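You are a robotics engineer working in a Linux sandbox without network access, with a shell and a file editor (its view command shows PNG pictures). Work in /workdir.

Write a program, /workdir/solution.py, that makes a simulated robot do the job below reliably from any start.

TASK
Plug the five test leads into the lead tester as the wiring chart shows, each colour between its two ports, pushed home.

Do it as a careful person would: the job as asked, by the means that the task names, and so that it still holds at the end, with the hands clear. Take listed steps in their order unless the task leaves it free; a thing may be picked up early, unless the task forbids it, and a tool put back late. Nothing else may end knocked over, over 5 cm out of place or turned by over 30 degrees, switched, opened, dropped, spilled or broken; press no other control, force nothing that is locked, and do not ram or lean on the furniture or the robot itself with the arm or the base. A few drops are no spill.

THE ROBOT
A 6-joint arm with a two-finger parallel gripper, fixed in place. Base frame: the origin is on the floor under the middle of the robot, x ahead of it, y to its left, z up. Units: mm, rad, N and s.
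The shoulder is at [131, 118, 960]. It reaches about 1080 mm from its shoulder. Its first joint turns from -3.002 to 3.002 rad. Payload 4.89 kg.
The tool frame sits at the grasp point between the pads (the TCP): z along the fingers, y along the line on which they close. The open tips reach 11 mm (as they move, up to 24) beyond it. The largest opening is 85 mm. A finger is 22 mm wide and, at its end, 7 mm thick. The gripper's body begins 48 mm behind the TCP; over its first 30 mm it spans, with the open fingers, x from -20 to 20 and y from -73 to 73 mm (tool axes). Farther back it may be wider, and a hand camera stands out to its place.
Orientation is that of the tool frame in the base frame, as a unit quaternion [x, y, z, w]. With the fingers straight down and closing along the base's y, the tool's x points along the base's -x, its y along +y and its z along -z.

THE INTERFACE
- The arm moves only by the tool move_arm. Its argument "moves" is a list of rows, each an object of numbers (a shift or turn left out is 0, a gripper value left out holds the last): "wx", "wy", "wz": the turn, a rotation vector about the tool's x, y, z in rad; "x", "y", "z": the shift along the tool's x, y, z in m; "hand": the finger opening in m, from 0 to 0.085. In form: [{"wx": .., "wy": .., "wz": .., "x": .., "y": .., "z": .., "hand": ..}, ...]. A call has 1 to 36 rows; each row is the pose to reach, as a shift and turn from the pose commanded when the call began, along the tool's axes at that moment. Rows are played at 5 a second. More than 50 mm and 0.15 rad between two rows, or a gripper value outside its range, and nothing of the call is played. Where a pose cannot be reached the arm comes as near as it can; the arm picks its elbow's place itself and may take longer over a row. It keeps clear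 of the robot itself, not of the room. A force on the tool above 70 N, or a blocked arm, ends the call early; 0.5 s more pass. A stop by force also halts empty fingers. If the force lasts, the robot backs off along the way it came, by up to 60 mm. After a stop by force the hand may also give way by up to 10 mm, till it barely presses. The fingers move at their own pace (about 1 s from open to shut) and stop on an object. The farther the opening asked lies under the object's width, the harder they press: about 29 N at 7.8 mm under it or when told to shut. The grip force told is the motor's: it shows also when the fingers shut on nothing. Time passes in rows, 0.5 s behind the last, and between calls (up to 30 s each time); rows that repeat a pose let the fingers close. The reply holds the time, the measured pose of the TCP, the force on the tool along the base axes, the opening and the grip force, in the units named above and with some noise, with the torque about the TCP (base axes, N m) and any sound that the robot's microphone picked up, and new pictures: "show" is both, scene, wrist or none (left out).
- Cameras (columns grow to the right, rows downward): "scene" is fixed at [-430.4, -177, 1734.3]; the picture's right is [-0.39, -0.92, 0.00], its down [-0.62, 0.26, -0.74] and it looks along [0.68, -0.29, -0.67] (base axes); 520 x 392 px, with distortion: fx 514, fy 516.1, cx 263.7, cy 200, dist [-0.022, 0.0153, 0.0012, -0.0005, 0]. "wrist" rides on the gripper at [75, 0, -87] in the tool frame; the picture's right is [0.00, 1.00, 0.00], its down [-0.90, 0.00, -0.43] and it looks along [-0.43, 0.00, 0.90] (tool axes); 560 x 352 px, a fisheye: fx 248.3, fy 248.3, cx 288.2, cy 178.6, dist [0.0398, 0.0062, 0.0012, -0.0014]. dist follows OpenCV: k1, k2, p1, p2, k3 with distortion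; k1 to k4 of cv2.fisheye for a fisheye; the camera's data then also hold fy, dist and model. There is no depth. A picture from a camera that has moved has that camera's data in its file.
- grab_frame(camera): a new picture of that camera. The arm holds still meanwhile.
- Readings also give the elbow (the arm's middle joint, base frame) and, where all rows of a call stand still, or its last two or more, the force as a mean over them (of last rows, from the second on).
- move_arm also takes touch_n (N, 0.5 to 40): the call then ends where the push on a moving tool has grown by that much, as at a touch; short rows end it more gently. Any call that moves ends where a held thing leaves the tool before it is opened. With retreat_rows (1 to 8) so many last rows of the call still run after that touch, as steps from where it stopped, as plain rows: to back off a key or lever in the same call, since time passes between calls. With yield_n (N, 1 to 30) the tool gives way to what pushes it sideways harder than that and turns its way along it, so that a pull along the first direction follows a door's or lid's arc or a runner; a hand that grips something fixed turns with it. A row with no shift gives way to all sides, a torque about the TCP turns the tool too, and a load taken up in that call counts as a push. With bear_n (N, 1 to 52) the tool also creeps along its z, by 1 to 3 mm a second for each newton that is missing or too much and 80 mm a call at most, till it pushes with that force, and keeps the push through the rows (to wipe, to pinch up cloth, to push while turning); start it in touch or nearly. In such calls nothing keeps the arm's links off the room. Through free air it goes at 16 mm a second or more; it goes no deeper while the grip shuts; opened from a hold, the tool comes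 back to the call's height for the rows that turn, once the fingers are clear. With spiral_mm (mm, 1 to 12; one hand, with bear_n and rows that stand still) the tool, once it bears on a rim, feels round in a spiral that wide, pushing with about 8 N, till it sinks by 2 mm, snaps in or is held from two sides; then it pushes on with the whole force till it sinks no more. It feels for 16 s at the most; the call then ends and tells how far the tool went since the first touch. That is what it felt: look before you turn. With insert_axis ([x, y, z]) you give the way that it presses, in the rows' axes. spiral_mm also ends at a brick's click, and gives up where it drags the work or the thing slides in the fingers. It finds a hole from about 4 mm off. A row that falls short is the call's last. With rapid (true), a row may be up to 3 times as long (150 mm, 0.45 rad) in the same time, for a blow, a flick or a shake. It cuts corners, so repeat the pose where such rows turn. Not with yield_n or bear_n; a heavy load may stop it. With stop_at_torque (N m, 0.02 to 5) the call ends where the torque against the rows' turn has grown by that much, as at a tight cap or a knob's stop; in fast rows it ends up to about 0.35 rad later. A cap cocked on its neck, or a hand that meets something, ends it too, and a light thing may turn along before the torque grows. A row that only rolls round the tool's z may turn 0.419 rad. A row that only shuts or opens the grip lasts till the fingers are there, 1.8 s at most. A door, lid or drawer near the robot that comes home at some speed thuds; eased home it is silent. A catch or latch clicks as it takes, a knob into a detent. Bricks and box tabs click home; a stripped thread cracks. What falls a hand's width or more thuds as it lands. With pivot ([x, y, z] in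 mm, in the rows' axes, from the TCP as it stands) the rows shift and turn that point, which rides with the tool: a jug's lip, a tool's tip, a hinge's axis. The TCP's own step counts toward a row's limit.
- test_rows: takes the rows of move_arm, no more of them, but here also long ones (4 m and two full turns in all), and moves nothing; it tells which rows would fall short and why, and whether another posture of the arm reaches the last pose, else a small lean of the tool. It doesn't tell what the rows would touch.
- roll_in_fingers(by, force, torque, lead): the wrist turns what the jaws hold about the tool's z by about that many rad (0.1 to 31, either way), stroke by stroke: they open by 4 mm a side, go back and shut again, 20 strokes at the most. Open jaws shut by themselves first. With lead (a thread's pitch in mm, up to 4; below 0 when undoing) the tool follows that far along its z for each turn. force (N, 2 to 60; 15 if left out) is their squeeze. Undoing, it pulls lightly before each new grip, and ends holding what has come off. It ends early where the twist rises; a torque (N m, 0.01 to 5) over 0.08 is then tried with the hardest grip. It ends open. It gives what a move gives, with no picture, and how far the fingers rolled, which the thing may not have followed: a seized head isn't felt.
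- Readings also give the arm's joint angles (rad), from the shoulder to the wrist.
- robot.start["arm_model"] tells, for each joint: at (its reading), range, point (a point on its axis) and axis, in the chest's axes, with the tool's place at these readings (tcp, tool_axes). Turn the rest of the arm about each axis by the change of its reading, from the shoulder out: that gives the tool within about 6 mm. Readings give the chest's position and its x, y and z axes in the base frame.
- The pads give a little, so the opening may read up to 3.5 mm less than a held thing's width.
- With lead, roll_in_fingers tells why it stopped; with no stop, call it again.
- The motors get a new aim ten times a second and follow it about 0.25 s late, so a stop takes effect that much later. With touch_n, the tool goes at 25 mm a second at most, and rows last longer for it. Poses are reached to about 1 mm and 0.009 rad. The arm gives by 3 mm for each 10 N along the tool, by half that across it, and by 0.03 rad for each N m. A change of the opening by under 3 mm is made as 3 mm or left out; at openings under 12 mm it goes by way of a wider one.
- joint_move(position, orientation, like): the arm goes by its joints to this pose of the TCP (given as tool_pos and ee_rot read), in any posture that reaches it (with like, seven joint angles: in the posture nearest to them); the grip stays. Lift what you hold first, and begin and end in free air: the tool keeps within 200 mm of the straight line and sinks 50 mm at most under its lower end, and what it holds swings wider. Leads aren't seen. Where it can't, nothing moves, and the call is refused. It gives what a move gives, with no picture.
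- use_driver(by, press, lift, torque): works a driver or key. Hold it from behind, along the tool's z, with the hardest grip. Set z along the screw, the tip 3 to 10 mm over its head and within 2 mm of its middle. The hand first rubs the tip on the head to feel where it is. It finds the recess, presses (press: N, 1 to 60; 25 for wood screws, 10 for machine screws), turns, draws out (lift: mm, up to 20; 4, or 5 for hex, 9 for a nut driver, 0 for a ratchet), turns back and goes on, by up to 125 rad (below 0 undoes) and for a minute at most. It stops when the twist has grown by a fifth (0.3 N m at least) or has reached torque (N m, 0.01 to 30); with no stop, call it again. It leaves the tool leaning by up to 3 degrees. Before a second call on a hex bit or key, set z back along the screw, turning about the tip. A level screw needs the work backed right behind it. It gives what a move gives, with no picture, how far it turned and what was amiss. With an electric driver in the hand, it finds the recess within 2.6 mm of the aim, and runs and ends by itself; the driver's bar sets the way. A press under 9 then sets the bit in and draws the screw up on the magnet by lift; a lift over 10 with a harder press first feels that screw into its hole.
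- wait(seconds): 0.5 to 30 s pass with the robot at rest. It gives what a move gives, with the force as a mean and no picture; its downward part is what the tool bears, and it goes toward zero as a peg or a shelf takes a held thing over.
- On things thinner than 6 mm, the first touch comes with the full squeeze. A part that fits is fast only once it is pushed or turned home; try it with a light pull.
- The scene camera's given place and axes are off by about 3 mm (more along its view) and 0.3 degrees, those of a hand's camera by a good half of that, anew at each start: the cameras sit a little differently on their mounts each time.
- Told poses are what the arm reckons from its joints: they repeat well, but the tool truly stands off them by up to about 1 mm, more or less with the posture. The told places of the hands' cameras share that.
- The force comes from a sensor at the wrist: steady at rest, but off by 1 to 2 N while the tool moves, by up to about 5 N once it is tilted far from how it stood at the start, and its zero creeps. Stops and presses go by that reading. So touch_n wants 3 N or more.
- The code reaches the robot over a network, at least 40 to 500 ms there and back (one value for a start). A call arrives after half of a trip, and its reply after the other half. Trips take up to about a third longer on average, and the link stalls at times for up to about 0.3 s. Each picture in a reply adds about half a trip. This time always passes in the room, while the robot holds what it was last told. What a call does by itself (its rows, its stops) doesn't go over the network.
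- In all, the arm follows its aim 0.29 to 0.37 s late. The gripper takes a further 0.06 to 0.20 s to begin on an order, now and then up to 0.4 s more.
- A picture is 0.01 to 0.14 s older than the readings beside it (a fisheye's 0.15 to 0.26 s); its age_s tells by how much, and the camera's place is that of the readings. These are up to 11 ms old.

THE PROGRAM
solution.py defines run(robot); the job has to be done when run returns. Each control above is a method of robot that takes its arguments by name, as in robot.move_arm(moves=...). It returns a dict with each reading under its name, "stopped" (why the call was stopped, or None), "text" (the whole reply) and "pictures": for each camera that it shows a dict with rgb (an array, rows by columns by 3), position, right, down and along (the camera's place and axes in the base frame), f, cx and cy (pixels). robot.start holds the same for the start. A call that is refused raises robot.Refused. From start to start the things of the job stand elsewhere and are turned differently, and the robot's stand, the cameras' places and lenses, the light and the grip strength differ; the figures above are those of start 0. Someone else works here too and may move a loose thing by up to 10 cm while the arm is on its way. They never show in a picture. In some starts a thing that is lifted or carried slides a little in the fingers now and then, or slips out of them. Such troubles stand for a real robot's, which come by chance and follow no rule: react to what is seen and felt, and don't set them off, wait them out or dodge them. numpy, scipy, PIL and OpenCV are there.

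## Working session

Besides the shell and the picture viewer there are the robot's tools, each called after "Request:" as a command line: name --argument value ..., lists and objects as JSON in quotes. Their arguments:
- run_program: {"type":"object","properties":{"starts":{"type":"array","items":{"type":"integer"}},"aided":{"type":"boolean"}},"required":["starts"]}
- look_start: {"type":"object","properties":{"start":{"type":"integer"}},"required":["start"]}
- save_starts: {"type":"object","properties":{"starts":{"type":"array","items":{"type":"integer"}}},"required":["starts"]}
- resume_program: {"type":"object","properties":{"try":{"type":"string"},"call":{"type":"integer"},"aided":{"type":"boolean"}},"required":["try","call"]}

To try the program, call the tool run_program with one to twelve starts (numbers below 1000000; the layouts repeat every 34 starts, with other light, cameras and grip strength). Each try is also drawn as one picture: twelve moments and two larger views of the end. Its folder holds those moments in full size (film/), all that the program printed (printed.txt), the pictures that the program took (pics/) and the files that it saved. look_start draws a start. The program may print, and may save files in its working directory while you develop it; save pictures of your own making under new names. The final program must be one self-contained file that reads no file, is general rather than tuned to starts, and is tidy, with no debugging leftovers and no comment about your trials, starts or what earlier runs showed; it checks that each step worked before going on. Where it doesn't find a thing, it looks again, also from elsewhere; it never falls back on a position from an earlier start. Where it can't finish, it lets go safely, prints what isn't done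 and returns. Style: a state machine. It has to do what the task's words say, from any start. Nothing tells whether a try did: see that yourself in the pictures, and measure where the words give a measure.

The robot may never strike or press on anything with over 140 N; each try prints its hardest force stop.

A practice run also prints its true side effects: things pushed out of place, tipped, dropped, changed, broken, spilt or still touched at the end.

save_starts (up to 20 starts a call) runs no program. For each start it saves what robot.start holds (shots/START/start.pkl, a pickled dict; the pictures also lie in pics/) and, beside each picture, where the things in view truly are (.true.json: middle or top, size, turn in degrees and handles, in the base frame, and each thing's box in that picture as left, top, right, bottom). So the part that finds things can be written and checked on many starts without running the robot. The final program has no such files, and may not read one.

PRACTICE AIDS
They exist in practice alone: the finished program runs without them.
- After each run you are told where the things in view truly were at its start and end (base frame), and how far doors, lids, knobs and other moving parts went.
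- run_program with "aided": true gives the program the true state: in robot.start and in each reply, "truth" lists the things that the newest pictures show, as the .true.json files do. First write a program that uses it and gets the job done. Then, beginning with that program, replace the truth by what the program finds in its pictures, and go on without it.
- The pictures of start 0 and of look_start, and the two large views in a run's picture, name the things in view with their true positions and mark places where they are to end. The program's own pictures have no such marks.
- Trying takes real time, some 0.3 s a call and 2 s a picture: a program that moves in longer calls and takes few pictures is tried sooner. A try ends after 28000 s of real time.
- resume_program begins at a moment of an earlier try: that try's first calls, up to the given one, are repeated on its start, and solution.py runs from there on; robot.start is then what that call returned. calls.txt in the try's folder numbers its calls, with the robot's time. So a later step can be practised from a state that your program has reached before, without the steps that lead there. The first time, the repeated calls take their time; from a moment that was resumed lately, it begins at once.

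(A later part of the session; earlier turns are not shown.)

```bash
cd /workdir/src; cat f_plan.py; cat e_cords.py
```

```text
# ---------------------------------------------------------------- planning a grasp

def plug_points(pose):
    return pose.apply(np.vstack([grid(np.linspace(middle - half[0], middle + half[0], count),
                                      np.linspace(-half[1], half[1], 4), (-half[2], half[2])).reshape(-1, 3)
                                 for (middle, half), count in ((NOSE, 3), (BODY, 6), (COLLAR, 2))]))


def tester_points():
    length = np.arange(-TESTER_HALF_LENGTH, TESTER_HALF_LENGTH + 1, 4)
    return np.vstack([grid([0], length, np.linspace(TABLE, LID, 9)).reshape(-1, 3),
                      grid(np.linspace(-TESTER_DEPTH, -6, 7), length, [LID]).reshape(-1, 3)])


def overlap(points, opening, grow):
    """How deep points, in the tool's frame, lie in the way of a gripper grown by a margin."""
    x, y, z = points.T
    out = np.abs(y) - opening / 2
    across = hand_underside(np.where(out < -grow, 0, opening / 2 + np.maximum(out - grow, 0)), opening)
    along = np.interp(np.abs(x) - grow, (11, 11.5, 15, 15.5, 21, 21.5, 48, 49),
                      (30, -10, -10, -45, -45, -78, -78, -999))
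    camera = np.where((x > 40) & (x < 105) & (np.abs(y) < 35), -60, -999)
    return np.maximum(np.minimum(across, along), camera) - z


def priced(**choices):
    """Every combination of choices, cheapest first; each choice comes with what it costs."""
    combinations = itertools.product(*(choice.items() for choice in choices.values()))
    return sorted(((sum(cost for _, cost in combination), dict(zip(choices, (value for value, _ in combination))))
                   for combination in combinations), key=lambda option: option[0])


# Grasps that can take a plug straight to its port, and those that only serve to lay it down afresh.
DIRECT_GRASPS = priced(
    behind={7.5: 0, 5.5: 0.5, 10.5: 0.4, 13: 1.3}, lean={0.22: 0, 0.35: 0.15, 0.05: 0.4, 0.5: 0.8},
    yaw={0: 0, -0.16: 0.6, 0.16: 0.6}, opening={27: 0, 23: 0.2, 20: 0.6, 36: 0.7},
    aside={0: 0, -3: 0.3, 3: 0.3}, clearance={1.2: 0, 4.5: 0.7})
PLUG_GRASPS = priced(
    behind={4: 0, -4: 0.3, 13: 0.3, -12: 0.9}, lean={0.22: 0, 0: 0.2, 0.5: 0.3},
    yaw={0: 0, -0.4: 0.8, 0.4: 0.8}, roll={0: 0, -0.25: 0.8, 0.25: 0.8},
    opening={27: 0, 21: 0.4, 38: 0.5}, clearance={1.2: 0, 4.5: 0.5})
CORD_GRASPS = priced(
    behind={length: 1.2 + length / 60 for length in (33, 43, 53, 68, 83, 98, 113, 133, 153, 178)},
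    lean={0: 0, 0.25: 0.5, 0.5: 1}, yaw={0: 0, -0.5: 0.7, 0.5: 0.7}, roll={0: 0, -0.25: 1, 0.25: 1},
    opening={17: 0, 13: 0.3}, clearance={0.0: 0})
ENTRIES = np.array([(0, 0, 0)] + [(way * np.cos(side), way * np.sin(side), 0) for way in (7, 14, 21, 30)
                                  for side in np.arange(12) * np.pi / 6])


@dataclass
class Grasp:
    """Where the fingers shut. With an entry they first come down shut, that far beside `hover`,
    and move over and open there, so that raised cords stay outside the jaws.
    `plug` is the plug's pose, as it would be on a straight cord if the cord is what they take."""
    tool: Pose
    hover: Pose
    opening: float
    behind: float
    plug: Pose = None
    entry: np.ndarray = None
    cost: float = 0.0

    @property
    def on_cord(self):
        return self.behind > 25


class GraspPlanner:
    """Weighs ways to take one plug among the tester, the other plugs and the cords."""

    def __init__(self, arm, plug, loose, seated, failed):
        self.arm, self.plug, self.failed = arm, plug, failed
        others = [other for other in loose if other is not plug]
        self.solid = np.vstack([tester_points()] + [plug_points(other.pose) for other in seated])
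        self.solid = self.solid[np.abs(self.solid[:, 1] - plug.pose.p[1]) < 260]
        self.loose = np.vstack([np.zeros((0, 3))] + [plug_points(other.pose) for other in others])
        self.own = plug_points(plug.pose)

        own_cord = in_half_steps(plug.cord)
        cords = np.vstack([np.zeros((0, 3))] + [in_half_steps(other.cord) for other in others + seated
                                                if other.colour != plug.colour])
        for mate in others + seated:
            if mate.colour == plug.colour:
                points = in_half_steps(mate.cord)
                cords = np.vstack([cords, points[cKDTree(own_cord).query(points)[0] > 5]])
        self.cords = np.vstack([own_cord, cords])
        self.behind = np.r_[COLLAR_END + np.arange(len(own_cord)) * CORD_STEP / 2, np.full(len(cords), np.inf)]

    def place(self, behind, lean, yaw, opening, clearance, roll=0.0, aside=0.0, direct=False):
        """The grasp for these choices and how far the fingers' ends pass its point; None if there is none."""
        pose, cord = self.plug.pose, self.plug.cord
        if behind < 25:
            point, heading, top = pose.apply([behind, 0, 0]), pose.heading, self.own[:, 2].max()
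            lean -= np.arcsin(pose.R[2, 0])
            tilt = self.plug.roll
            if abs(tilt) > 0.75 and not direct:
                tilt -= np.copysign(np.pi / 2, tilt)
            roll += np.interp(abs(tilt), (0, 0.3, 0.55, 0.95), (0, 0.14, 0.18, 0.45)) * np.sign(tilt)
        else:
            index = round((behind - COLLAR_END) / CORD_STEP)
            if index + 2 >= len(cord):
                return None, 0
            point, (ahead, left, _) = cord[index], cord[index + 2] - cord[index - 2]
            heading, top = np.arctan2(left, ahead), cord[index - 2:index + 3, 2].max() + 3
        heading += yaw
        facing = Pose(point, turn(z=heading))
        if abs(heading) > (MOST_HEADING if behind < 25 else 1.8):
            heading, roll = heading - np.copysign(np.pi, heading), -roll
        axes = hand_axes(heading, np.clip(lean, -0.25, 0.52), roll)
        corner = np.abs(axes[2, :2]) @ [PAD, opening / 2 + 7.5]
        beyond = min((point[2] - TABLE - clearance - corner) / -axes[2, 2], 7.0)
        tool = Pose(point + axes @ [0, aside, beyond - FINGER_TIP], axes)
        lowest = tool.apply([0, 0, FINGER_TIP])[2] - np.abs(axes[2, :2]) @ [PAD, 7.5]
        hover = tool.shifted(axes[:, 2] * (top + 2 - lowest) / axes[2, 2])
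        return Grasp(tool, hover, opening, behind, pose if behind < 25 else facing @ Pose((-behind, 0, 0))), beyond

    def crowding(self, grasp):
        """What it costs to have the open fingers here, among plugs and low cords."""
        tool, opening = grasp.tool, grasp.opening

        def between(points):
            return (np.abs(points) < [PAD + 2, opening / 2, np.inf]).all(1) & (points[:, 2] < FINGER_TIP + 1.5)

        def hits(points, grow, depth=0.5):
            return overlap(points, opening, grow) > depth

        def share(flags):
            return min(flags.sum() / 3, 1)

        solid = tool.local(self.solid)
        if hits(solid, 3, -2).any() or between(solid).any():
            return np.inf
        loose = tool.local(self.loose)
        plugs = np.vstack([loose, tool.local(self.own)])
        cost = (8 * hits(plugs, 0.5).any() + hits(plugs, 2).any() + 0.4 * hits(plugs, 3.5).any()
                + 8 * between(loose).any())

        cords = tool.local(self.cords)
        low = grasp.hover.local(self.cords)[:, 2] > FINGER_TIP - 3
        taken = np.abs(self.behind - max(grasp.behind, COLLAR_END)) < 25
        trapped = share(between(cords[low & ~taken]))
        if grasp.on_cord and trapped:
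            return np.inf
        by_finger = np.abs(cords[:, 1]) < opening / 2 + 13
        return (cost + 6 * trapped + 2.5 * share(hits(cords[low], 1, -2)) + 0.6 * share(hits(cords[low], 3.5, -2.5))
                + 0.5 * share(hits(cords[~by_finger], 0, 8)))

    def way_in(self, grasp):
        """The best entry past raised cords and its cost; no entry if none is near."""
        cords = grasp.hover.local(self.cords)
        raised = ((cords[:, 2] < FINGER_TIP + 1) & (np.abs(cords[:, :2]) < 60).all(1)
                  & (np.abs(self.behind - max(grasp.behind, COLLAR_END)) >= 25))
        stiffness = np.interp(self.cords[raised, 0], (35, 70), (3, 1))
        cords, outer = cords[raised, :2], np.array([PAD + 2, grasp.opening / 2 + 12])
        if not (np.abs(cords) < outer + 2).all(1).any():
            return None, 0
        entries = (ENTRIES @ grasp.hover.R)[:, None, :2]
        shut = np.array([PAD, 8.5])
        gaps = np.abs(cords - entries) - shut
        swept = ((cords > np.minimum(-outer, entries - shut)) & (cords < np.maximum(outer, entries + shut))).all(2)
        pushed = np.take_along_axis(outer - cords * np.sign(cords - entries), gaps.argmax(2)[..., None], 2)[..., 0]
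        costs = (np.interp(gaps.max(2).min(1), (1, 4, 8), (8, 1.5, 0)) + 0.03 * np.linalg.norm(ENTRIES, axis=1)
                 + 0.03 * (swept * pushed * stiffness).max(1))
        for index in np.argsort(costs)[:8]:
            first = grasp.hover.shifted(ENTRIES[index])
            if (overlap(first.local(self.solid), 10, 3).max() < -2
                    and not (overlap(first.local(self.loose), 0, 2) > 0).any()):
                return ENTRIES[index], 0.3 + costs[index]
        return None, np.inf

    def cheapest(self, options, limit, port=None):
        """The cheapest of these grasps under the limit, which can go home in the port if one is given."""
        best = None
        for cost, choices in options:
            if cost >= limit:
                break
            grasp, beyond = self.place(**choices, direct=port is not None)
            if not grasp:
                continue
            tool = grasp.tool
            slack = min(self.arm.slack(tool), self.arm.slack(tool.shifted(-60 * tool.R[:, 2])))
            if port is not None:
                held = held_pose(tool, self.plug.pose)
                if not can_go_home(held, 1.5):
                    continue
                slack = min(slack, self.arm.slack((home_pose(port) @ held.inverse()).shifted([-10, 0, 0])))
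            cost += np.interp(slack, (5, 6, 30), (99, 2, 0)) + np.interp(beyond, (-3, -2.5, 0.5), (99, 3, 0))
            cost += sum(4 * np.exp(-np.linalg.norm(tool.step_to(old) / [8, 8, 8, 0.4, 0.4, 0.4]))
                        for old in self.failed)
            if cost < limit:
                cost += self.crowding(grasp)
            if cost < limit:
                grasp.entry, entry_cost = self.way_in(grasp)
                grasp.cost = cost + entry_cost
                if grasp.cost < limit:
                    limit, best = grasp.cost, grasp
        return best

    def direct(self, port, limit, most=None):
        if not self.plug.seen or abs(self.plug.roll) > 1.02:
            return None
        return self.cheapest(DIRECT_GRASPS[:most], limit, port)

    def best(self, port):
        """A grasp that goes straight to the port, unless it is much riskier than one that does not."""
        best = self.direct(port, 7)
        limit = best.cost - 3.5 if best else 25
        for options in (PLUG_GRASPS if self.plug.seen else [], CORD_GRASPS):
            other = self.cheapest(options, limit)
            if other:
                best, limit = other, other.cost
        return best


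def in_half_steps(cord):
    return np.insert(cord, np.arange(1, len(cord)), (cord[1:] + cord[:-1]) / 2, axis=0)


def held_pose(tool, plug):
    """The plug's pose in the tool's frame once the pads have centred and squared it."""
    inside = tool.inverse() @ plug
    ahead, _, deep = inside.R[:, 0]
    backwards = ahead < 0
    lean = np.arctan2(-deep, abs(ahead)) * (-1 if backwards else 1)
    return Pose(inside.p * [1, 0, 1], hand_axes(np.pi * backwards, lean).T)


def can_go_home(held, margin):
    """Whether the gripper stays off the tester with a plug, held like this, pushed home."""
    tool = Pose((HOME, 0, 0)) @ held.inverse()
    corners = tool.apply([(-PAD, 0, FINGER_TIP), (-15, 0, -10), (-15, 0, -40)])
    return held.R[0, 0] > 0 and corners[:, 0].min() > margin and -0.06 < np.arcsin(-tool.R[2, 0]) < 0.62


def free_spot(plug, behind, loose, seated):
    """A pose on the table, near the plug but not where it is, with room for it and the hand that lays it.

    It draws the cord out rather than folding it up, and points the plug's back along the cord.
    """
    spots = grid(np.arange(85, 290 - max(behind, 60), 8.), np.arange(-205, 236, 8.)).reshape(-1, 2)
    trailing = plug.cord[:int(max(behind, 0) / CORD_STEP) + 28][-1, :2] - spots
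    headings = np.clip(np.arctan2(trailing[:, 1], np.maximum(trailing[:, 0], -40) + 50), -1.2, 1.2)
    back = np.column_stack([np.cos(headings), np.sin(headings)])
    others = [other for other in loose + seated if other is not plug]
    things = [other.cord[:14] if other.colour == plug.colour else other.cord for other in others]
    things += [plug_points(other.pose) for other in others]
    tree = cKDTree(np.vstack(things + [[(0, 0, 0)]])[:, :2])
    room = np.min([tree.query(spots + along * back)[0] for along in (-10, 5, 20, behind)], axis=0)
    way = np.linalg.norm(spots - plug.pose.p[:2], axis=1)
    merit = (np.minimum(room, 34) - 0.1 * way - 0.5 * np.maximum(35 - way, 0)
             + 0.1 * np.minimum(np.linalg.norm(trailing, axis=1), 130))
    for mate in seated:
        if mate.colour == plug.colour:
            merit -= np.maximum(np.linalg.norm(spots + behind * back - mate.pose.p[:2], axis=1) + behind - 330, 0)
    best = merit.argmax()
    return Pose(np.r_[spots[best], TABLE + 6], turn(z=headings[best]))


# ---------------------------------------------------------------- planning the order

def likely_cord(port, other_end):
    """Roughly where a cord will lie, seen from above, between a port and the plug at its other end."""
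    start, end = np.array([HOME + COLLAR_END, PORT_Y[port]]), other_end.apply([COLLAR_END, 0, 0])[:2]
    outward = np.array([1.0, 0.0]) + other_end.R[:2, 0] / 2
    part = np.linspace(0, 1, 50)[:, None]
    bulge = 4 * part * (1 - part) * outward / np.linalg.norm(outward)
    curves = start + part * (end - start) + np.arange(0, 240, 10)[:, None, None] * bulge
    lengths = np.linalg.norm(np.diff(curves, axis=1), axis=2).sum(1)
    return curves[np.abs(lengths - CORD_LENGTH + 35).argmin()]


def hindrance(plug, cord, ports, blur):
    """How much a cord, known to within `blur`, and the plugs in these ports are in the way of taking a plug."""
    x, y, _ = plug.pose.apply([7.5, 0, 0])
    nearest = np.linalg.norm(cord[:, :2] - [x, y], axis=1).min(initial=999)
    overhang = sum(np.interp(abs(y - PORT_Y[port]), (22, 48), (1, 0)) for port in ports)
    return 70 / (22 + blur) * np.exp(-(nearest / (22 + blur)) ** 2) + overhang * np.interp(x, (30, 65), (3, 0))


def twisting(plug, mate, port):
    """What it costs to begin a lead with this move: carried across its mate, a plug twists the cord into a loop."""
    way, beside = PORT_Y[port] - plug.pose.p[1], mate.pose.p[1] - plug.pose.p[1]
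    return 1.2 * (way * beside > 0 and abs(way) > 30) + 0.6 * (PORT_Y[port] * beside > 0)


def next_move(loose, seated, wiring, cost_now, reluctance):
    """The plug and port to begin with, so that cords come to lie on the waiting plugs as little as may be.

    `cost_now(plug, port)` tells what a move costs as things lie, and `reluctance(plug)` how much
    better it is put off. A lead's state is the moves made with it.
    """
    filled = {port for port in range(len(PORT_Y)) for plug in seated if abs(plug.pose.p[1] - PORT_Y[port]) < 20}

    @cache
    def moves(colour, done):
        return [(index, port) for index, plug in enumerate(loose) for port in wiring[colour]
                if plug.colour == colour and port not in filled and all(index != i and port != p for i, p in done)]

    @cache
    def in_the_way(colour, done, index):
        plug = loose[index]
        ports = [port for port in wiring[colour] if port in filled] + [port for _, port in done]
        if not done:
            cords = [other.cord for other in loose + seated if other.colour == colour and other is not plug]
            return hindrance(plug, np.vstack(cords + [np.zeros((0, 3))]), ports, 0)
        if len(ports) == 2:
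            return hindrance(plug, likely_cord(ports[0], home_pose(ports[1])), ports, 15)
        mates = [other for k, other in enumerate(loose) if other.colour == colour and k != done[0][0]]
        if not mates:
            return hindrance(plug, np.zeros((0, 2)), ports, 0)
        cord = likely_cord(ports[0], mates[0].pose)
        if plug is mates[0]:
            dragged = max(np.linalg.norm(cord[0] - cord[-1]) - 120, 0)
            return hindrance(plug, cord[:25], ports, 15) + 0.007 * dragged
        return hindrance(plug, cord, ports, 20)

    def crossing(done, index, port):
        mates = [other for other in loose if other.colour == loose[index].colour and other is not loose[index]]
        return twisting(loose[index], mates[0], port) if mates and not done else 0

    def successors(state):
        return [(index, port, crossing(done, index, port), state[:k] + (done + ((index, port),),) + state[k + 1:])
                for k, done in enumerate(state) for index, port in moves(COLOURS[k], done)]

    def foreseen(state, index):
        return sum(in_the_way(colour, done, index) for colour, done in zip(COLOURS, state))

    @cache
    def to_go(state):
        return min((foreseen(state, index) + extra + to_go(after) for index, _, extra, after in successors(state)),
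                   default=0)

    def lasting(index):
        """The part of a plug's present cost that waiting will not cure."""
        plug = loose[index]
        cords = [other.cord for other in loose if other.colour != plug.colour]
        if hindrance(plug, np.vstack(cords + [np.zeros((0, 3))]), [], 0) > 0.5:
            return 0
        return max(min(now[index, port] for k, port in now if k == index) - foreseen(start, index), 0)

    start = ((),) * len(COLOURS)
    now = {(index, port): cost_now(loose[index], port) for index, port, _, _ in successors(start)}
    costs = {(index, port): now[index, port] - lasting(index) + reluctance(loose[index]) + extra + to_go(after)
             for index, port, extra, after in successors(start)}
    index, port = min(costs, key=costs.get)
    return loose[index], port


# ---------------------------------------------------------------- cords

CORD_STEP = 5.0
BENDS = np.array([(np.cos(angle), np.sin(angle) * np.cos(side), np.sin(angle) * np.sin(side), cost)
                  for angle, count, cost in ((0, 1, 0), (0.17, 6, 0.03), (0.42, 8, 0.15), (0.95, 8, 0.6))
                  for side in np.arange(count) * 2 * np.pi / count])


def cord_evidence(views, colour, points):
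    evidence = 0
    for view in views:
        pixels, seen = view.project(points)
        sign = seen * sample(view.cord_signs[colour], pixels)
        evidence = evidence + np.interp(sign, (-0.35, 0, 0.25, 0.65), (-0.7, 0, 0.35, 0.55))
    return evidence / len(views)


def trace_cord(views, plug, length, beam=200):
    """Follows a plug's cord through the views, keeping the best few paths at each step."""
    paths = plug.pose.apply([[(COLLAR_END - CORD_STEP, 0, 0), (COLLAR_END, 0, 0)]])
    scores = np.zeros(1)
    for _ in range(int(length / CORD_STEP)):
        ahead = (paths[:, -1] - paths[:, -2]) / CORD_STEP
        left = np.cross([0.01, 0, 1], ahead)
        left /= np.linalg.norm(left, axis=1, keepdims=True)
        ways = np.einsum("bk,knj->nbj", BENDS[:, :3], np.stack([ahead, left, np.cross(ahead, left)]))
        ends = paths[:, -1, None] + CORD_STEP * ways
        earlier = np.diff(paths[:, -7:], axis=1)[:, :1] / CORD_STEP
        unlikely = (BENDS[:, 3] + 3 * ((ways * earlier).sum(2) < -0.4) + 0.6 * ways[..., 2] ** 4
                    + np.interp(ends[..., 2], (TABLE - 9, TABLE + 0.5, 8, 60), (3, 0, 0, 2)) + 3 * (ends[..., 0] < 2))
        total = (scores[:, None] + 2 * cord_evidence(views, plug.colour, ends) - unlikely).ravel()
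        ends = ends.reshape(-1, 3)
        order = np.argsort(-total)
        _, first = np.unique(np.rint(ends[order] / 1.6) @ [1, 1e3, 1e6], return_index=True)
        keep = order[np.sort(first)[:beam]]
        paths, scores = np.concatenate([paths[keep // len(BENDS)], ends[keep, None]], axis=1), total[keep]
    path = paths[0, 1:]
    path = path[:np.cumsum(cord_evidence(views, plug.colour, path) - 0.05).argmax() + 2]
    path[path[:, 2] < TABLE + 4, 2] = TABLE + 2
    return path


def far_end(views, plug):
    """The plug at the other end of this one's cord, as far as the cord alone tells."""
    cord = trace_cord(views, plug, CORD_LENGTH)[::-1]
    if len(cord) < 30:
        return None
    ahead, left, _ = cord[3] - cord[0]
    pose = Pose(cord[0], turn(z=np.arctan2(left, ahead))) @ Pose((-COLLAR_END, 0, 0))
    return Plug(plug.colour, pose, 0.0, cord[:50])
```

```bash
cd /workdir/src; cat d_plugs.py; cat dev.py; cat ../tmp/exp.py; cat ../tmp/tr.py; cat ../tmp/m2.py
```

```text
# ---------------------------------------------------------------- plugs

def plug_edges():
    """Points on the edges of a plug's three boxes, with the two faces that meet there."""
    rows = []
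    for part, (middle, half) in enumerate((NOSE, BODY, COLLAR)):
        for first, second, length in ((0, 1, 2), (1, 2, 0), (2, 0, 1)):
            count = 2 * max(1, round(half[length] / 3.5))
            for a, b, place in itertools.product((-1, 1), (-1, 1), (np.arange(count) + 0.5) / count * 2 - 1):
                one, other, along = np.eye(3)[[first, second, length]] * [[a], [b], [place]]
                rows.append(((one + other + along) * half + [middle, 0, 0], one, other, part))
    return tuple(np.array(column) for column in zip(*rows))


PLUG_EDGES = plug_edges()


def ray_span(points, eye, box, grow):
    """Where the lines from points (0) to the eye (1) enter and leave a box."""
    ray = eye - points + 1e-9
    ends = (np.multiply.outer((-1, 1), np.add(box[1], grow))[:, None] + [box[0], 0, 0] - points) / ray
    return ends.min(0).max(1), ends.max(0).min(1)


def plug_outline(colour, with_nose=True, light="white"):
    points, one, other, part = PLUG_EDGES
    along = np.cross(one, other)
    channels = np.where(part == 2, colour, light)

    def outline(eye, up):
        sight = eye - points
        sight /= np.linalg.norm(sight, axis=1, keepdims=True)
        facing = np.stack([(sight * one).sum(1), (sight * other).sum(1)])
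        sign = (facing[0] > 0) * 1.0 - (facing[1] > 0)
        lighter = (one - other) @ up
        crease = (facing.min(0) > 0.25) & (part == 1) & (np.abs(lighter) > 0.5)
        sign[crease] = np.sign(lighter[crease])
        for index, box in enumerate((NOSE, BODY, COLLAR)):
            if index == 0 and not with_nose:
                sign[part == 0] = 0
                continue
            enter, leave = ray_span(points, eye, box, 0.3)
            crossed = (part != index) & (enter < leave)
            white_on_white = (part < 2) & (index < 2)
            sign[crossed & (white_on_white | (leave > 0.008))] = 0
        keep = sign != 0
        return points[keep], along[keep] * sign[keep, None], channels[keep]

    return outline


@dataclass
class Plug:
    colour: str
    pose: Pose
    quality: float
    cord: np.ndarray = None

    @property
    def seen(self):
        return self.quality > 0.36

    @property
    def roll(self):
        """How far it is rolled off its wide side, within a quarter turn either way."""
        return (np.arctan2(self.pose.R[2, 1], self.pose.R[2, 2]) + np.pi / 2) % np.pi - np.pi / 2


def upright(pose):
    """A plug looks and fits the same upside down."""
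    return pose if pose.R[2, 2] >= 0 else pose.stepped(np.array([0, 0, 0, np.pi, 0, 0]))


def colour_mask(view, colour):
    low, high = (0.38, 0.55) if colour == "black" else (0.12, 0.35)
    return np.clip((view.channels[colour] - low) / (high - low), 0, 1)


def plug_patterns(step, headings):
    """What a plug looks like from above at each heading: its white part, and its collar."""
    span = np.arange(-27, 27.1, step)
    x, y, _ = np.stack([grid(span, span, [0]).reshape(-1, 3) @ turn(z=heading) for heading in headings]).T
    body = ((abs(x - 1) < 10) & (abs(y) < 6.5)) | ((abs(x + 13) < 4) & (abs(y) < 4))
    around = (abs(x + 5) < 20) & (abs(y) < 15) & ((abs(y) > 11) | (x < -21))
    collar = (abs(x - 16) < 2.5) & (abs(y) < 5.5)
    body, around, collar = (np.float32(part / part.sum(0)) for part in (body, around, collar))
    return len(span), body - 0.6 * around, collar - 1.3 * around


def plug_guesses(view, colours, most=4):
    """Places where the view shows a white body next to a collar, as (score, colour, pose on the table)."""
    step, headings = 1.5, np.radians(np.arange(0, 360, 10))
    size, body, collar = plug_patterns(step, headings)
    plane = grid(np.arange(-50, 480, step), np.arange(-480, 480, step), [TABLE + 6])[:, :, 0]
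    pixels, seen = view.project(plane)
    seen[seen] = view.clear_of_hand(plane[seen])
    white = sample(np.clip((view.channels["white"] - 1.05) / 0.3, 0, 1), pixels) * np.float32(seen)
    likely = (cv2.blur(white, (7, 7)) > 0.45) & (cv2.blur(white, (size, size)) < 0.65)

    def response(image, pattern, where):
        windows = np.lib.stride_tricks.sliding_window_view(np.pad(image, size // 2), (size, size))
        return np.maximum(windows[where].reshape(-1, size * size) @ pattern, 0)

    guesses = []
    for colour in colours:
        mask = sample(colour_mask(view, colour), pixels) * np.float32(seen)
        where = likely & (cv2.dilate(cv2.blur(mask, (3, 3)), disc(25)) > 0.4)
        scores, places = response(white, body, where) * response(mask, collar, where), plane[where]
        for _ in range(most):
            if not scores.size or scores.max() < 0.14:
                break
            place, heading = np.unravel_index(scores.argmax(), scores.shape)
            guesses.append((scores.max(), colour, Pose(places[place], turn(z=headings[heading]))))
            scores[np.linalg.norm(places - places[place], axis=1) < 11] = 0
    return guesses


def fit_plug(views, colour, starts, reaches=(4, 3, 2.5, 2, 1.5, 1.5)):
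    """The best fit of a plug from several starting poses."""
    outline = plug_outline(colour)
    spread = (6, 6, 6, 0.3, 0.2, 0.3)
    rough = sorted((fit_shape(views, outline, start, spread, reaches[:3]) for start in starts),
                   key=lambda fit: -fit.quality)
    best = max((fit_shape(views, outline, fit.pose, spread, reaches[2:]) for fit in rough[:3]),
               key=lambda fit: fit.quality)
    return Plug(colour, upright(best.pose), best.quality)


def lying_starts(view, pose):
    """A guess on the table, also raised towards the camera and rolled."""
    ray = view.camera.p - pose.p
    raised = [pose.shifted(ray * height / ray[2]) for height in (0, 10, 22, 35)]
    return raised + [pose.shifted(ray * 2 / ray[2]) @ Pose(R=turn(x=roll)) for roll in (-0.75, 0.75, np.pi / 2)]


def hanging_starts(view, pose):
    """A guess on the table as a plug that is caught up in cords would look from there."""
    ray = view.camera.p - pose.p
    return [pose.shifted(ray * height / ray[2]) @ Pose(R=turn(z=yaw) @ turn(y=pitch) @ turn(x=roll))
            for height, (pitch, yaw), roll in itertools.product(
                (8, 17, 27, 40), ((0.5, 0), (-0.55, 0), (-1.1, -0.4), (-1.1, 0.4)), (0, np.pi / 2))]


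def find_plugs(views, wanted, known):
    """The plugs in the views besides the known ones: at most wanted[colour] of each colour."""
    colours = [colour for colour in wanted if wanted[colour]]
    guesses = sorted(((*guess, view) for view in views for guess in plug_guesses(view, colours)),
                     key=lambda guess: -guess[0])
    sure, fitted = [], []
    for starts, radius in ((lying_starts, np.inf), (hanging_starts, 290)):
        for _, colour, pose, view in guesses:
            spot = view.project(pose.p)[0]
            explained = any(plug.colour == colour and np.linalg.norm(view.project(plug.pose.p)[0] - spot) < 7
                            for plug in sure + known)
            complete = sum(plug.colour == colour for plug in sure) >= wanted[colour]
            if explained or complete or np.linalg.norm(pose.p) > radius:
                continue
            plug = fit_plug(views, colour, starts(view, pose))
            if is_new(plug, sure + known):
                fitted.append(plug)
                if plug.quality > 0.58:
                    sure.append(plug)
    plugs = []
    for plug in sorted(fitted, key=lambda plug: -plug.quality):
        if sum(other.colour == plug.colour for other in plugs) < wanted[plug.colour] and is_new(plug, plugs):
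            plugs.append(plug)
    return plugs


def is_new(plug, known):
    """Whether a fit can be a loose plug, and not one of the known ones over again."""
    x, _, z = plug.pose.p
    doubt = 22 * (plug.quality < 0.55)
    return plug.seen and x > 4 and z > TABLE - 10 and all(
        np.linalg.norm(other.pose.p - plug.pose.p) > 10 + doubt * (other.colour == plug.colour) for other in known)


def home_pose(port):
    return Pose((HOME, PORT_Y[port], 0))


def fit_seated(views, colour, port):
    """The plug of this colour as it sits in this port."""
    home, outline = home_pose(port), plug_outline(colour, with_nose=False)
    fit = max((fit_shape(views, outline, home.shifted([out, 0, 0]), (4, 1, 0.5, 0.02, 0.04, 0.03),
                         (3, 2, 1.5, 1.5)) for out in (0, 5)), key=lambda fit: fit.quality)
    return Plug(colour, fit.pose, fit.quality)


def sticks_out(plug):
    """How much farther from the face a seated plug shows than one that is home."""
    return plug.pose.p[0] - HOME - 0.45


def fit_held(view, colour, expected, spread):
    """The plug between the fingers, seen against the tester's dark strip; it may have slid or tipped."""
    bare = View(view.picture, view.frame)
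    outline = plug_outline(colour, light="warm")
    starts = [expected.stepped(np.array([shift * min(spread[0], 4), 0, shift * min(spread[2], 4), 0, tip, 0]))
              for shift in (0, -1, 1, -2.2, 2.2) for tip in (0, -0.2, 0.2)]
    fit = max((fit_shape([bare], outline, start, spread, (5, 4, 3, 2, 1.5, 1.2, 1.2), expected) for start in starts),
              key=lambda fit: fit.quality)
    return Plug(colour, fit.pose, fit.quality)


def foreign_cord_on(view, plug):
    """Whether another lead's colour shows on the plug's white part."""
    pixels, _ = view.project(plug.pose.apply(grid(np.arange(-17, 11.), np.arange(-4, 4.1), [5])))
    return any((sample(view.channels[colour], pixels) > 0.3).mean() > 0.06
               for colour in COLOURS if colour not in (plug.colour, "black"))




# ======== development harness (not part of the final file)
import pickle as _pk, time as _time, sys as _sys
np.set_printoptions(suppress=True, precision=2, linewidth=200)
_LOG = []; _TROUBLES = []
def _log(*a):
    _LOG.append(' '.join(str(x) for x in a))
    with open('log.txt', 'a') as f: f.write(_LOG[-1] + '\n')
_print = print
def print(*a):
    _log('>>', *a)
    if not str(a[0]).startswith(('The ', 'Wiring')) : _TROUBLES.append(' '.join(a).replace('Trying again: ','').replace('the ',''))
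def _d(p):
    return f'{p.p.round(1)} h{np.degrees(p.heading):.0f} p{np.degrees(np.arcsin(p.R[2,0])):.1f} r{np.degrees(np.arctan2(p.R[2,1],p.R[2,2])):.0f}'
class _Spy:
    def __init__(s, r): s.r = r; s.start = r.start; s.n = 0; s.k = 0; s.job = None; s.Refused = r.Refused; s.truth = []
    def __getattr__(s, name):
        def call(**kw):
            r = getattr(s.r, name)(**kw); s.n += 1
            F = s.job.arm.frame; pic = ''
            if r.get('pictures'):
                s.k += 1; pic = f'PIC {s.k}'; s.truth = r.get('truth', [])
                q = {k: v for k, v in r.items() if k != 'pictures'}; q['frame'] = (F.p, F.R)
                q['pictures'] = {c: {k: v for k, v in p.items() if k != 'rgb'} for c, p in r['pictures'].items()}
                with open('pics.pkl', 'ab') as f: _pk.dump((s.k, q), f)
            if 'tool_pos' in r:
                extra = [l[:60] for l in r['text'].split('\n') if l.startswith(('heard', 'out of'))]
                _log(f'   #{s.n} t{r["t"]}', F.local(r['tool_pos']).round(1), 'F', (np.array(r.get('mean force', r['force'])) @ F.R).round(1), 'w', r['gripper_width'], r['gripper_force'], pic, *extra, (r['stopped'] or '').replace('the force on the tool changed by as much as was asked','TOUCH')[:50])
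            return r
        return call
def _wrap(name, fmt):
    f = globals()[name]
    def g(*a, **k):
        r = f(*a, **k); _log('     ', name, fmt(r, *a)); return r
    globals()[name] = g
_wrap('fit_held', lambda r, v, c, e, s: f'q{r.quality:.2f} moved {e.step_to(r.pose)*[1,1,1,57,57,57]}')
_wrap('fit_tester', lambda r, *a: f'q{r.quality:.2f} n{r.support:.0f} {Pose().step_to(r.pose)*[1,1,1,57,57,57]}')
_RESUME = None
def _truth_out(spy, job):
    tr = [job.arm.frame.local(x['centre']) for x in spy.truth if x['name'].endswith('plug')]
    return tr
def run(robot):
    spy = _Spy(robot); job = Job(spy); spy.job = job
    state = job.find_tester; count = Counter(); t0 = _time.process_time()
    if _RESUME:
        job.arm.frame = Pose(*_RESUME); state = job.survey
        job.wiring = dict(yellow=(0, 6), blue=(1, 8), red=(2, 5), green=(3, 9), black=(4, 7))
    while state:
        name = state.__name__; t = _time.process_time(); count[name] += 1
        _log(f'== {name} (call {spy.n})')
        try:
            state = state()
        except (robot.Refused, ArithmeticError, LookupError, ValueError, cv2.error) as fault:
            import traceback; _log(traceback.format_exc())
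            state = job.after_fault(state, fault); continue
        if name in ('survey', 'check_all'):
            _log('      ports', *(f'{PORT_NAMES[k]}:{sticks_out(p):.1f}/{p.quality:.2f}' for k, p in sorted(job.filled.items())))
        if name == 'choose':
            for p in job.loose: _log('      loose', p.colour, f'q{p.quality:.2f}', _d(p.pose), '<<' + PORT_NAMES[job.port] if p is job.plug else '')
        if name == 'inspect' and state == job.take:
            g = job.grasp
            _log('      plug', job.plug.colour, '>' + PORT_NAMES[job.port], f'q{job.plug.quality:.2f}', _d(job.plug.pose), f'| cost {g.cost:.1f} behind {g.behind} open {g.opening} entry {None if g.entry is None else g.entry[:2].round()} tool', _d(Pose(g.tool.p, g.tool.R @ np.diag([1., -1, -1]))), 'PIC', spy.k)
            with open('scenes.pkl', 'ab') as f:
                _pk.dump((spy.k, job.port, [[(p.colour, p.pose.p, p.pose.R, p.quality, p.cord) for p in group] for group in (job.loose, job.seated)], (g.tool.p, g.tool.R, g.opening, g.entry)), f)
        if name in ('align', 'push') and job.held is not None:
            m = job.arm.pose @ job.held
            tr = [(job.arm.frame.local(x['centre']), x['tilt'] - 90) for x in spy.truth if x['name'].endswith('plug')]
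            tr = min(tr, key=lambda x: np.linalg.norm(x[0] - m.p)) if tr and name == 'align' else None
            _log('      held', _d(job.held @ Pose(R=np.diag([1., -1, -1]))), f'depth {job.depth():.1f}', f'truth-est {tr[0]-m.p} pitch {-tr[1]} est {np.degrees(np.arcsin(m.R[2,0])):.1f}' if tr else '')
        if _time.process_time() - t > 6: _log(f'      cpu {_time.process_time()-t:.1f}')
    _print('; '.join(_TROUBLES)[-700:])
    _print(*(f'{k} {count[k]}' for k in ('survey', 'take', 'align', 'push', 'park', 'press')), f'pics {spy.k} cpu {_time.process_time()-t0:.0f}')
# usage: python3 exp.py RUN body.py  -> solution.py = sol.py + harness + custom run
import sys,pickle,numpy as np
run=sys.argv[1]
f=open(f'/workdir/runs/{run}/pics.pkl','rb'); fr=[]
try:
    while len(fr)<8: fr.append(pickle.load(f)[1]['frame'])
except EOFError: pass
p,R=fr[-1]
import re
log=open(f'/workdir/runs/{run}/log.txt').read()
m=re.search(r'== feel_height.*?\n.*?\n.*?\n.*?\[\s*\S+\s+\S+\s+([\d.]+)\s*\]',log,re.S)
err=float(m.group(1))-69 if m else 0
src=open('/workdir/src/sol.py').read()+open('/workdir/src/dev.py').read()
src=src.replace('_RESUME = None',f'_RESUME = ({p.tolist()},{R.tolist()})\n_ERR={err}')
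src=src.replace("job.arm.frame = Pose(*_RESUME);","job.arm.frame = Pose(*_RESUME); job.arm.camera_error = np.array([0,0,_ERR]);")
if len(sys.argv)>2:
    src+='''
def run(robot):
    spy = _Spy(robot); job = Job(spy); spy.job = job; arm = job.arm
    arm.frame = Pose(*_RESUME); arm.camera_error = np.array([0,0,_ERR])
    job.wiring = dict(yellow=(0, 6), blue=(1, 8), red=(2, 5), green=(3, 9), black=(4, 7))
'''+''.join('    '+l for l in open(sys.argv[2]))
open('/workdir/solution.py','w').write(src); print(err)
import sys,re
# prints the rounds that went wrong (or all with -a); -v adds the calls
run=sys.argv[1]; L=open(f'/workdir/runs/{run}/log.txt').read().split('== survey')
most=int(sys.argv[3]) if len(sys.argv)>3 else 99; verbose='v' in sys.argv[2]; n=0
for k,r in enumerate(L[1:],1):
    bad='Trying again' in r or 'pop' in r or 'lost' in r or r.count('== align')>1 or r.count('== push')>1 or 'thud' in r
    if not(bad or 'a' in sys.argv[2]): continue
    n+=1
    if n>most: break
    print(f'--- round {k}'); after=False
    for l in r.split('\n'):
        if l.startswith('== take'): after=True
        if l.startswith('      plug') or l.startswith('>>') or (bad and 'fit_held' in l) or (bad and 'truth-est' in l) or 'pop' in l or 'thud' in l or (verbose and after and (l.startswith('   #') or l.startswith('=='))):
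            print(re.sub(r' +',' ',l).replace('stopped in row','row').replace('[ ','[').replace(' ]',']')[:190])
import sys,cv2,numpy as np,glob,os
run=sys.argv[1]; ids=[int(a) for a in sys.argv[3:]]; cols=int(sys.argv[2])
fs=sorted(glob.glob(f'/workdir/runs/{run}/pics/*.png'),key=lambda f:int(os.path.basename(f).split('_')[0]))[1:]
ims=[]
for i in ids:
    im=cv2.imread(fs[i]); im=cv2.resize(im,(560,352))[:270,30:-30].copy(); cv2.putText(im,str(i),(5,20),0,0.7,(0,0,255),2); ims.append(im)
while len(ims)%cols: ims.append(np.zeros_like(ims[0]))
cv2.imwrite('/workdir/tmp/m.png',np.vstack([np.hstack(ims[k:k+cols]) for k in range(0,len(ims),cols)]))
```

```bash
cd /workdir/tmp; ls ../runs | tail -30; for r in $(ls ../runs | grep '^027'); do echo "$r: $(cat ../runs/$r/printed.txt | tail -3 | cut -c1-700)"; done
```

```text
017_start23
017_start24
017_start25
017_start27
017_start28
017_start47
018_start27
019_start27
020_start27
021_start27
022_start27
023_start27
024_start27
025_start27
026_start27
027_start1020
027_start1021
027_start1023
027_start1028
027_start1037
027_start1041
027_start1046
027_start1049
027_start1050
027_start1051
027_start1052
027_start1053
028_start1049
029_start1049
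030_start1049
027_start1020: black plug was laid down to be taken afresh; black plug was laid down to be taken afresh; green plug was laid down to be taken afresh; green plug was laid down to be taken afresh; fingers shut on something else; fingers shut on something else; green plug was laid down to be taken afresh; green plug was laid down to be taken afresh; All five leads are plugged in.
survey 19 take 18 align 25 push 18 park 6 press 0 pics 144 cpu 84
027_start1021: black plug got away; All five leads are plugged in.
survey 12 take 11 align 10 push 10 park 0 press 0 pics 87 cpu 60
027_start1023: All five leads are plugged in.
survey 11 take 10 align 10 push 10 park 0 press 0 pics 81 cpu 51
027_start1028: yellow plug was laid down to be taken afresh; yellow plug was laid down to be taken afresh; yellow plug was laid down to be taken afresh; All five leads are plugged in.
survey 14 take 13 align 12 push 10 park 3 press 1 pics 114 cpu 73
027_start1037: ; fingers met something on their way down; fingers met something on their way down; fingers met something on their way down; fingers met something on their way down; fingers met something on their way down; fingers met something on their way down; fingers met something on their way down; fingers met something on their way down; fingers shut on something else; fingers met something on their way down; fingers met something on their way down; fingers met something on their way down; fingers met something on their way down; fingers shut on something else; fingers met something on their way down; fingers met something on their way down; fingers met something on their way down; Not done: blue to D
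survey 46 take 43 align 9 push 9 park 0 press 0 pics 355 cpu 233
027_start1041: red plug was laid down to be taken afresh; red plug was laid down to be taken afresh; red plug was laid down to be taken afresh; red plug was laid down to be taken afresh; All five leads are plugged in.
survey 15 take 14 align 11 push 10 park 4 press 0 pics 106 cpu 75
027_start1046: All five leads are plugged in.
survey 11 take 10 align 11 push 10 park 0 press 0 pics 82 cpu 55
027_start1049: aken afresh; green plug was laid down to be taken afresh; green plug was laid down to be taken afresh; green plug was laid down to be taken afresh; green plug was laid down to be taken afresh; green plug was laid down to be taken afresh; green plug was laid down to be taken afresh; green plug was laid down to be taken afresh; no way to take green plug; Port E has lost its plug.; green plug was laid down to be taken afresh; green plug was laid down to be taken afresh; green plug was laid down to be taken afresh; green plug was laid down to be taken afresh; green plug was laid down to be taken afresh; fingers met something on their way down; Not done: green to E, pushing B home, pushing D home
survey 46 take 44 align 11 push 11 park 32 press 0 pics 308 cpu 190
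027_start1050: All five leads are plugged in.
survey 11 take 10 align 10 push 10 park 0 press 0 pics 81 cpu 55
027_start1051: hing else; fingers met something on their way down; fingers shut on something else; fingers met something on their way down; fingers met something on their way down; fingers shut on something else; fingers shut on something else; fingers met something on their way down; fingers met something on their way down; fingers met something on their way down; fingers met something on their way down; fingers met something on their way down; fingers met something on their way down; fingers met something on their way down; fingers met something on their way down; fingers met something on their way down; fingers met something on their way down; fingers met something on their way down; Not done: blue to D
survey 46 take 44 align 9 push 9 park 0 press 0 pics 381 cpu 246
027_start1052: All five leads are plugged in.
survey 11 take 10 align 10 push 10 park 0 press 0 pics 81 cpu 54
027_start1053: red plug was laid down to be taken afresh; All five leads are plugged in.
survey 12 take 11 align 11 push 10 park 1 press 0 pics 88 cpu 56
```

```bash
cd /workdir/tmp; R=$(ls ../runs | grep '^027.*1020'); python3 tr.py $R a 30 | cut -c1-170
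```

```text
--- round 1
 plug green >4 q0.81 [26.7 -69.7 -34.3] h2 p0.2 r-2 | cost 0.0 behind 7.5 open 27 entry None tool [38.9 -68.9 -12.7] h2 p-12.4 r-1 PIC 10
 fit_held q0.29 moved [-1.95 3.11 -0.1 -0.08 0.19 -0.28]
 fit_held q0.54 moved [0.03 2.92 1.61 0.11 0.43 -0.44]
>> The green plug is in port 4.
--- round 2
 plug red >A q0.83 [38.3 106.8 -34.] h12 p-0.4 r-1 | cost 0.0 behind 7.5 open 27 entry None tool [50.4 109.5 -12.8] h12 p-13.0 r-0 PIC 18
>> The red plug is in port A.
--- round 3
 plug black >C q0.80 [27.1 165.5 -33.8] h4 p0.1 r-1 | cost 0.0 behind 7.5 open 27 entry None tool [39.2 166.7 -12.8] h4 p-12.5 r-1 PIC 25
 fit_held q0.25 moved [-0.28 0.63 0.03 0.15 -0.98 0.15]
 fit_held q0.25 moved [0. 0.77 -0.23 0.09 -0.99 0.08]
>> Trying again: the black plug was laid down to be taken afresh
--- round 4
 plug black >C q0.80 [80.3 145.8 -34.2] h15 p-1.2 r0 | cost 0.0 behind 7.5 open 27 entry None tool [92.7 149. -12.9] h15 p-13.8 r0 PIC 33
 fit_held q0.30 moved [-2. 0.62 -0.04 0.07 -2.68 0.04]
 fit_held q0.31 moved [-0.04 0.98 0.69 0.04 -3.34 0.02]
 fit_held q0.33 moved [0. -0.06 0.59 0.11 -0.07 -0.05]
 fit_held q0.36 moved [-0.18 2.34 1.35 -0.09 -7.9 -0.25]
 fit_held q0.54 moved [-0.07 -0.18 -2.29 -0.01 2.17 -0.05]
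>> Trying again: the black plug was laid down to be taken afresh
--- round 5
 plug blue >2 q0.82 [148.3 -160.9 -33.2] h9 p0.2 r-1 | cost 0.0 behind 7.5 open 27 entry None tool [160.1 -158.9 -12.8] h9 p-12.4 r-1 PIC 44
>> The blue plug is in port 2.
--- round 6
 plug yellow >1 q0.77 [141.5 -106.3 -33.6] h29 p-0.5 r-1 | cost 4.4 behind 7.5 open 27 entry [12. -7.] tool [148.8 -101.8 -14.] h38 p-3.4 r-0 PIC 51
 fit_held q0.21 moved [9.38 -0.76 -0.83 0.13 4.16 -0.23]
 fit_held q0.52 moved [0. 3.14 0.08 0.12 0.23 0.61]
>> The yellow plug is in port 1.
--- round 7
 plug yellow >B q0.81 [79.5 -43.4 -33.5] h-28 p0.7 r-0 | cost 0.0 behind 7.5 open 27 entry None tool [90. -48.9 -13.] h-28 p-11.9 r-0 PIC 59
>> The yellow plug is in port B.
--- round 8
 plug blue >D q0.78 [101.1 -301.3 -34.] h55 p1.6 r1 | cost 0.0 behind 7.5 open 27 entry None tool [107.9 -292. -13.] h55 p-11.0 r1 PIC 66
>> The blue plug is in port D.
--- round 9
 plug black >C q0.75 [91.8 178.5 -34.9] h7 p-0.7 r-0 | cost 0.1 behind 7.5 open 27 entry None tool [104.5 180.1 -12.9] h7 p-13.3 r-0 PIC 73
 fit_held q0.27 moved [-2.19 0.57 0.07 0.1 -0.64 0.07]
 fit_held q0.28 moved [-0.04 0.58 1.41 0.13 -1.63 0.12]
 fit_held q0.53 moved [0.01 2.1 -0.47 -0.1 0.25 -0.28]
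>> The black plug is in port C.
--- round 10
 plug black >5 q0.74 [61.8 214.7 -34.2] h-25 p0.5 r-0 | cost 0.0 behind 7.5 open 27 entry None tool [72.7 209.6 -13.] h-25 p-12.1 r-0 PIC 82
 fit_held q0.28 moved [0.36 1.24 0.02 -0.05 -0.53 -0.06]
 fit_held q0.29 moved [-0.02 1.01 1.12 0.19 -0.98 0.18]
>> The black plug is in port 5.
--- round 11
 plug green >E q0.78 [18. -109.4 -33.6] h-32 p0.8 r2 | cost 2.8 behind 33 open 17 entry None tool [49.4 -121.3 -12.8] h-32 p0.0 r-14 PIC 90
>> Trying again: the green plug was laid down to be taken afresh
--- round 12
 plug red >3 q0.78 [31.3 63.4 -33.6] h-33 p0.5 r2 | cost 4.8 behind 10.5 open 23 entry [-6. 3.] tool [50.3 52.7 -12.2] h-24 p-28.1 r1 PIC 96
 fit_held q0.41 moved [-1.98 2.22 0.15 -0.05 -1.51 0.1]
 fit_held q0.44 moved [-0.01 0.34 -0.8 0.08 0.08 -0.03]
 fit_held q0.38 moved [-0.01 0.33 0.12 -0.03 -0.57 0.04]
>> The red plug is in port 3.
--- round 13
 plug green >E q0.64 [82.7 -195. -28.6] h19 p15.6 r-68 | cost 3.8 behind -12 open 27 entry [26. -15.] tool [70.2 -197.3 -12.3] h19 p3.0 r-6 PIC 105
>> Trying again: the green plug was laid down to be taken afresh
--- round 14
 plug green >E q0.74 [105.2 -203.5 -29.4] h48 p7.0 r-52 | cost 0.4 behind 10.5 open 27 entry None tool [106.7 -187.8 -7.4] h46 p-5.1 r-24 PIC 111
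>> Trying again: the fingers shut on something else
--- round 15
 plug green >E q0.75 [94.3 -198.8 -29.4] h39 p7.4 r-49 | cost 2.3 behind 7.5 open 27 entry [4. -6.] tool [98.6 -184. -6.9] h34 p-11.7 r-23 PIC 117
>> Trying again: the fingers shut on something else
--- round 16
 plug green >E q0.76 [80.4 -184.4 -28.] h24 p17.2 r-62 | cost 3.6 behind 53 open 17 entry None tool [102.7 -156.3 5.8] h-57 p-13.9 r-15 PIC 123
>> Trying again: the green plug was laid down to be taken afresh
--- round 17
 plug green >E q0.81 [115.4 -183.2 -30.1] h55 p-3.8 r-32 | cost 0.4 behind 7.5 open 27 entry None tool [120.1 -169.5 -9.2] h51 p-16.1 r-11 PIC 129
>> Trying again: the green plug was laid down to be taken afresh
--- round 18
 plug green >E q0.79 [139.5 -199.2 -30.8] h78 p-2.3 r-26 | cost 0.2 behind 7.5 open 27 entry None tool [138.8 -185.5 -9.7] h75 p-14.7 r-10 PIC 135
 fit_held q0.34 moved [0.01 2.14 -0.47 -0.22 -2.22 -0.22]
 fit_held q0.36 moved [-0. 0.77 -0.89 -0.08 0.39 -0.2]
>> The green plug is in port E.
--- round 19
>> All five leads are plugged in.
```

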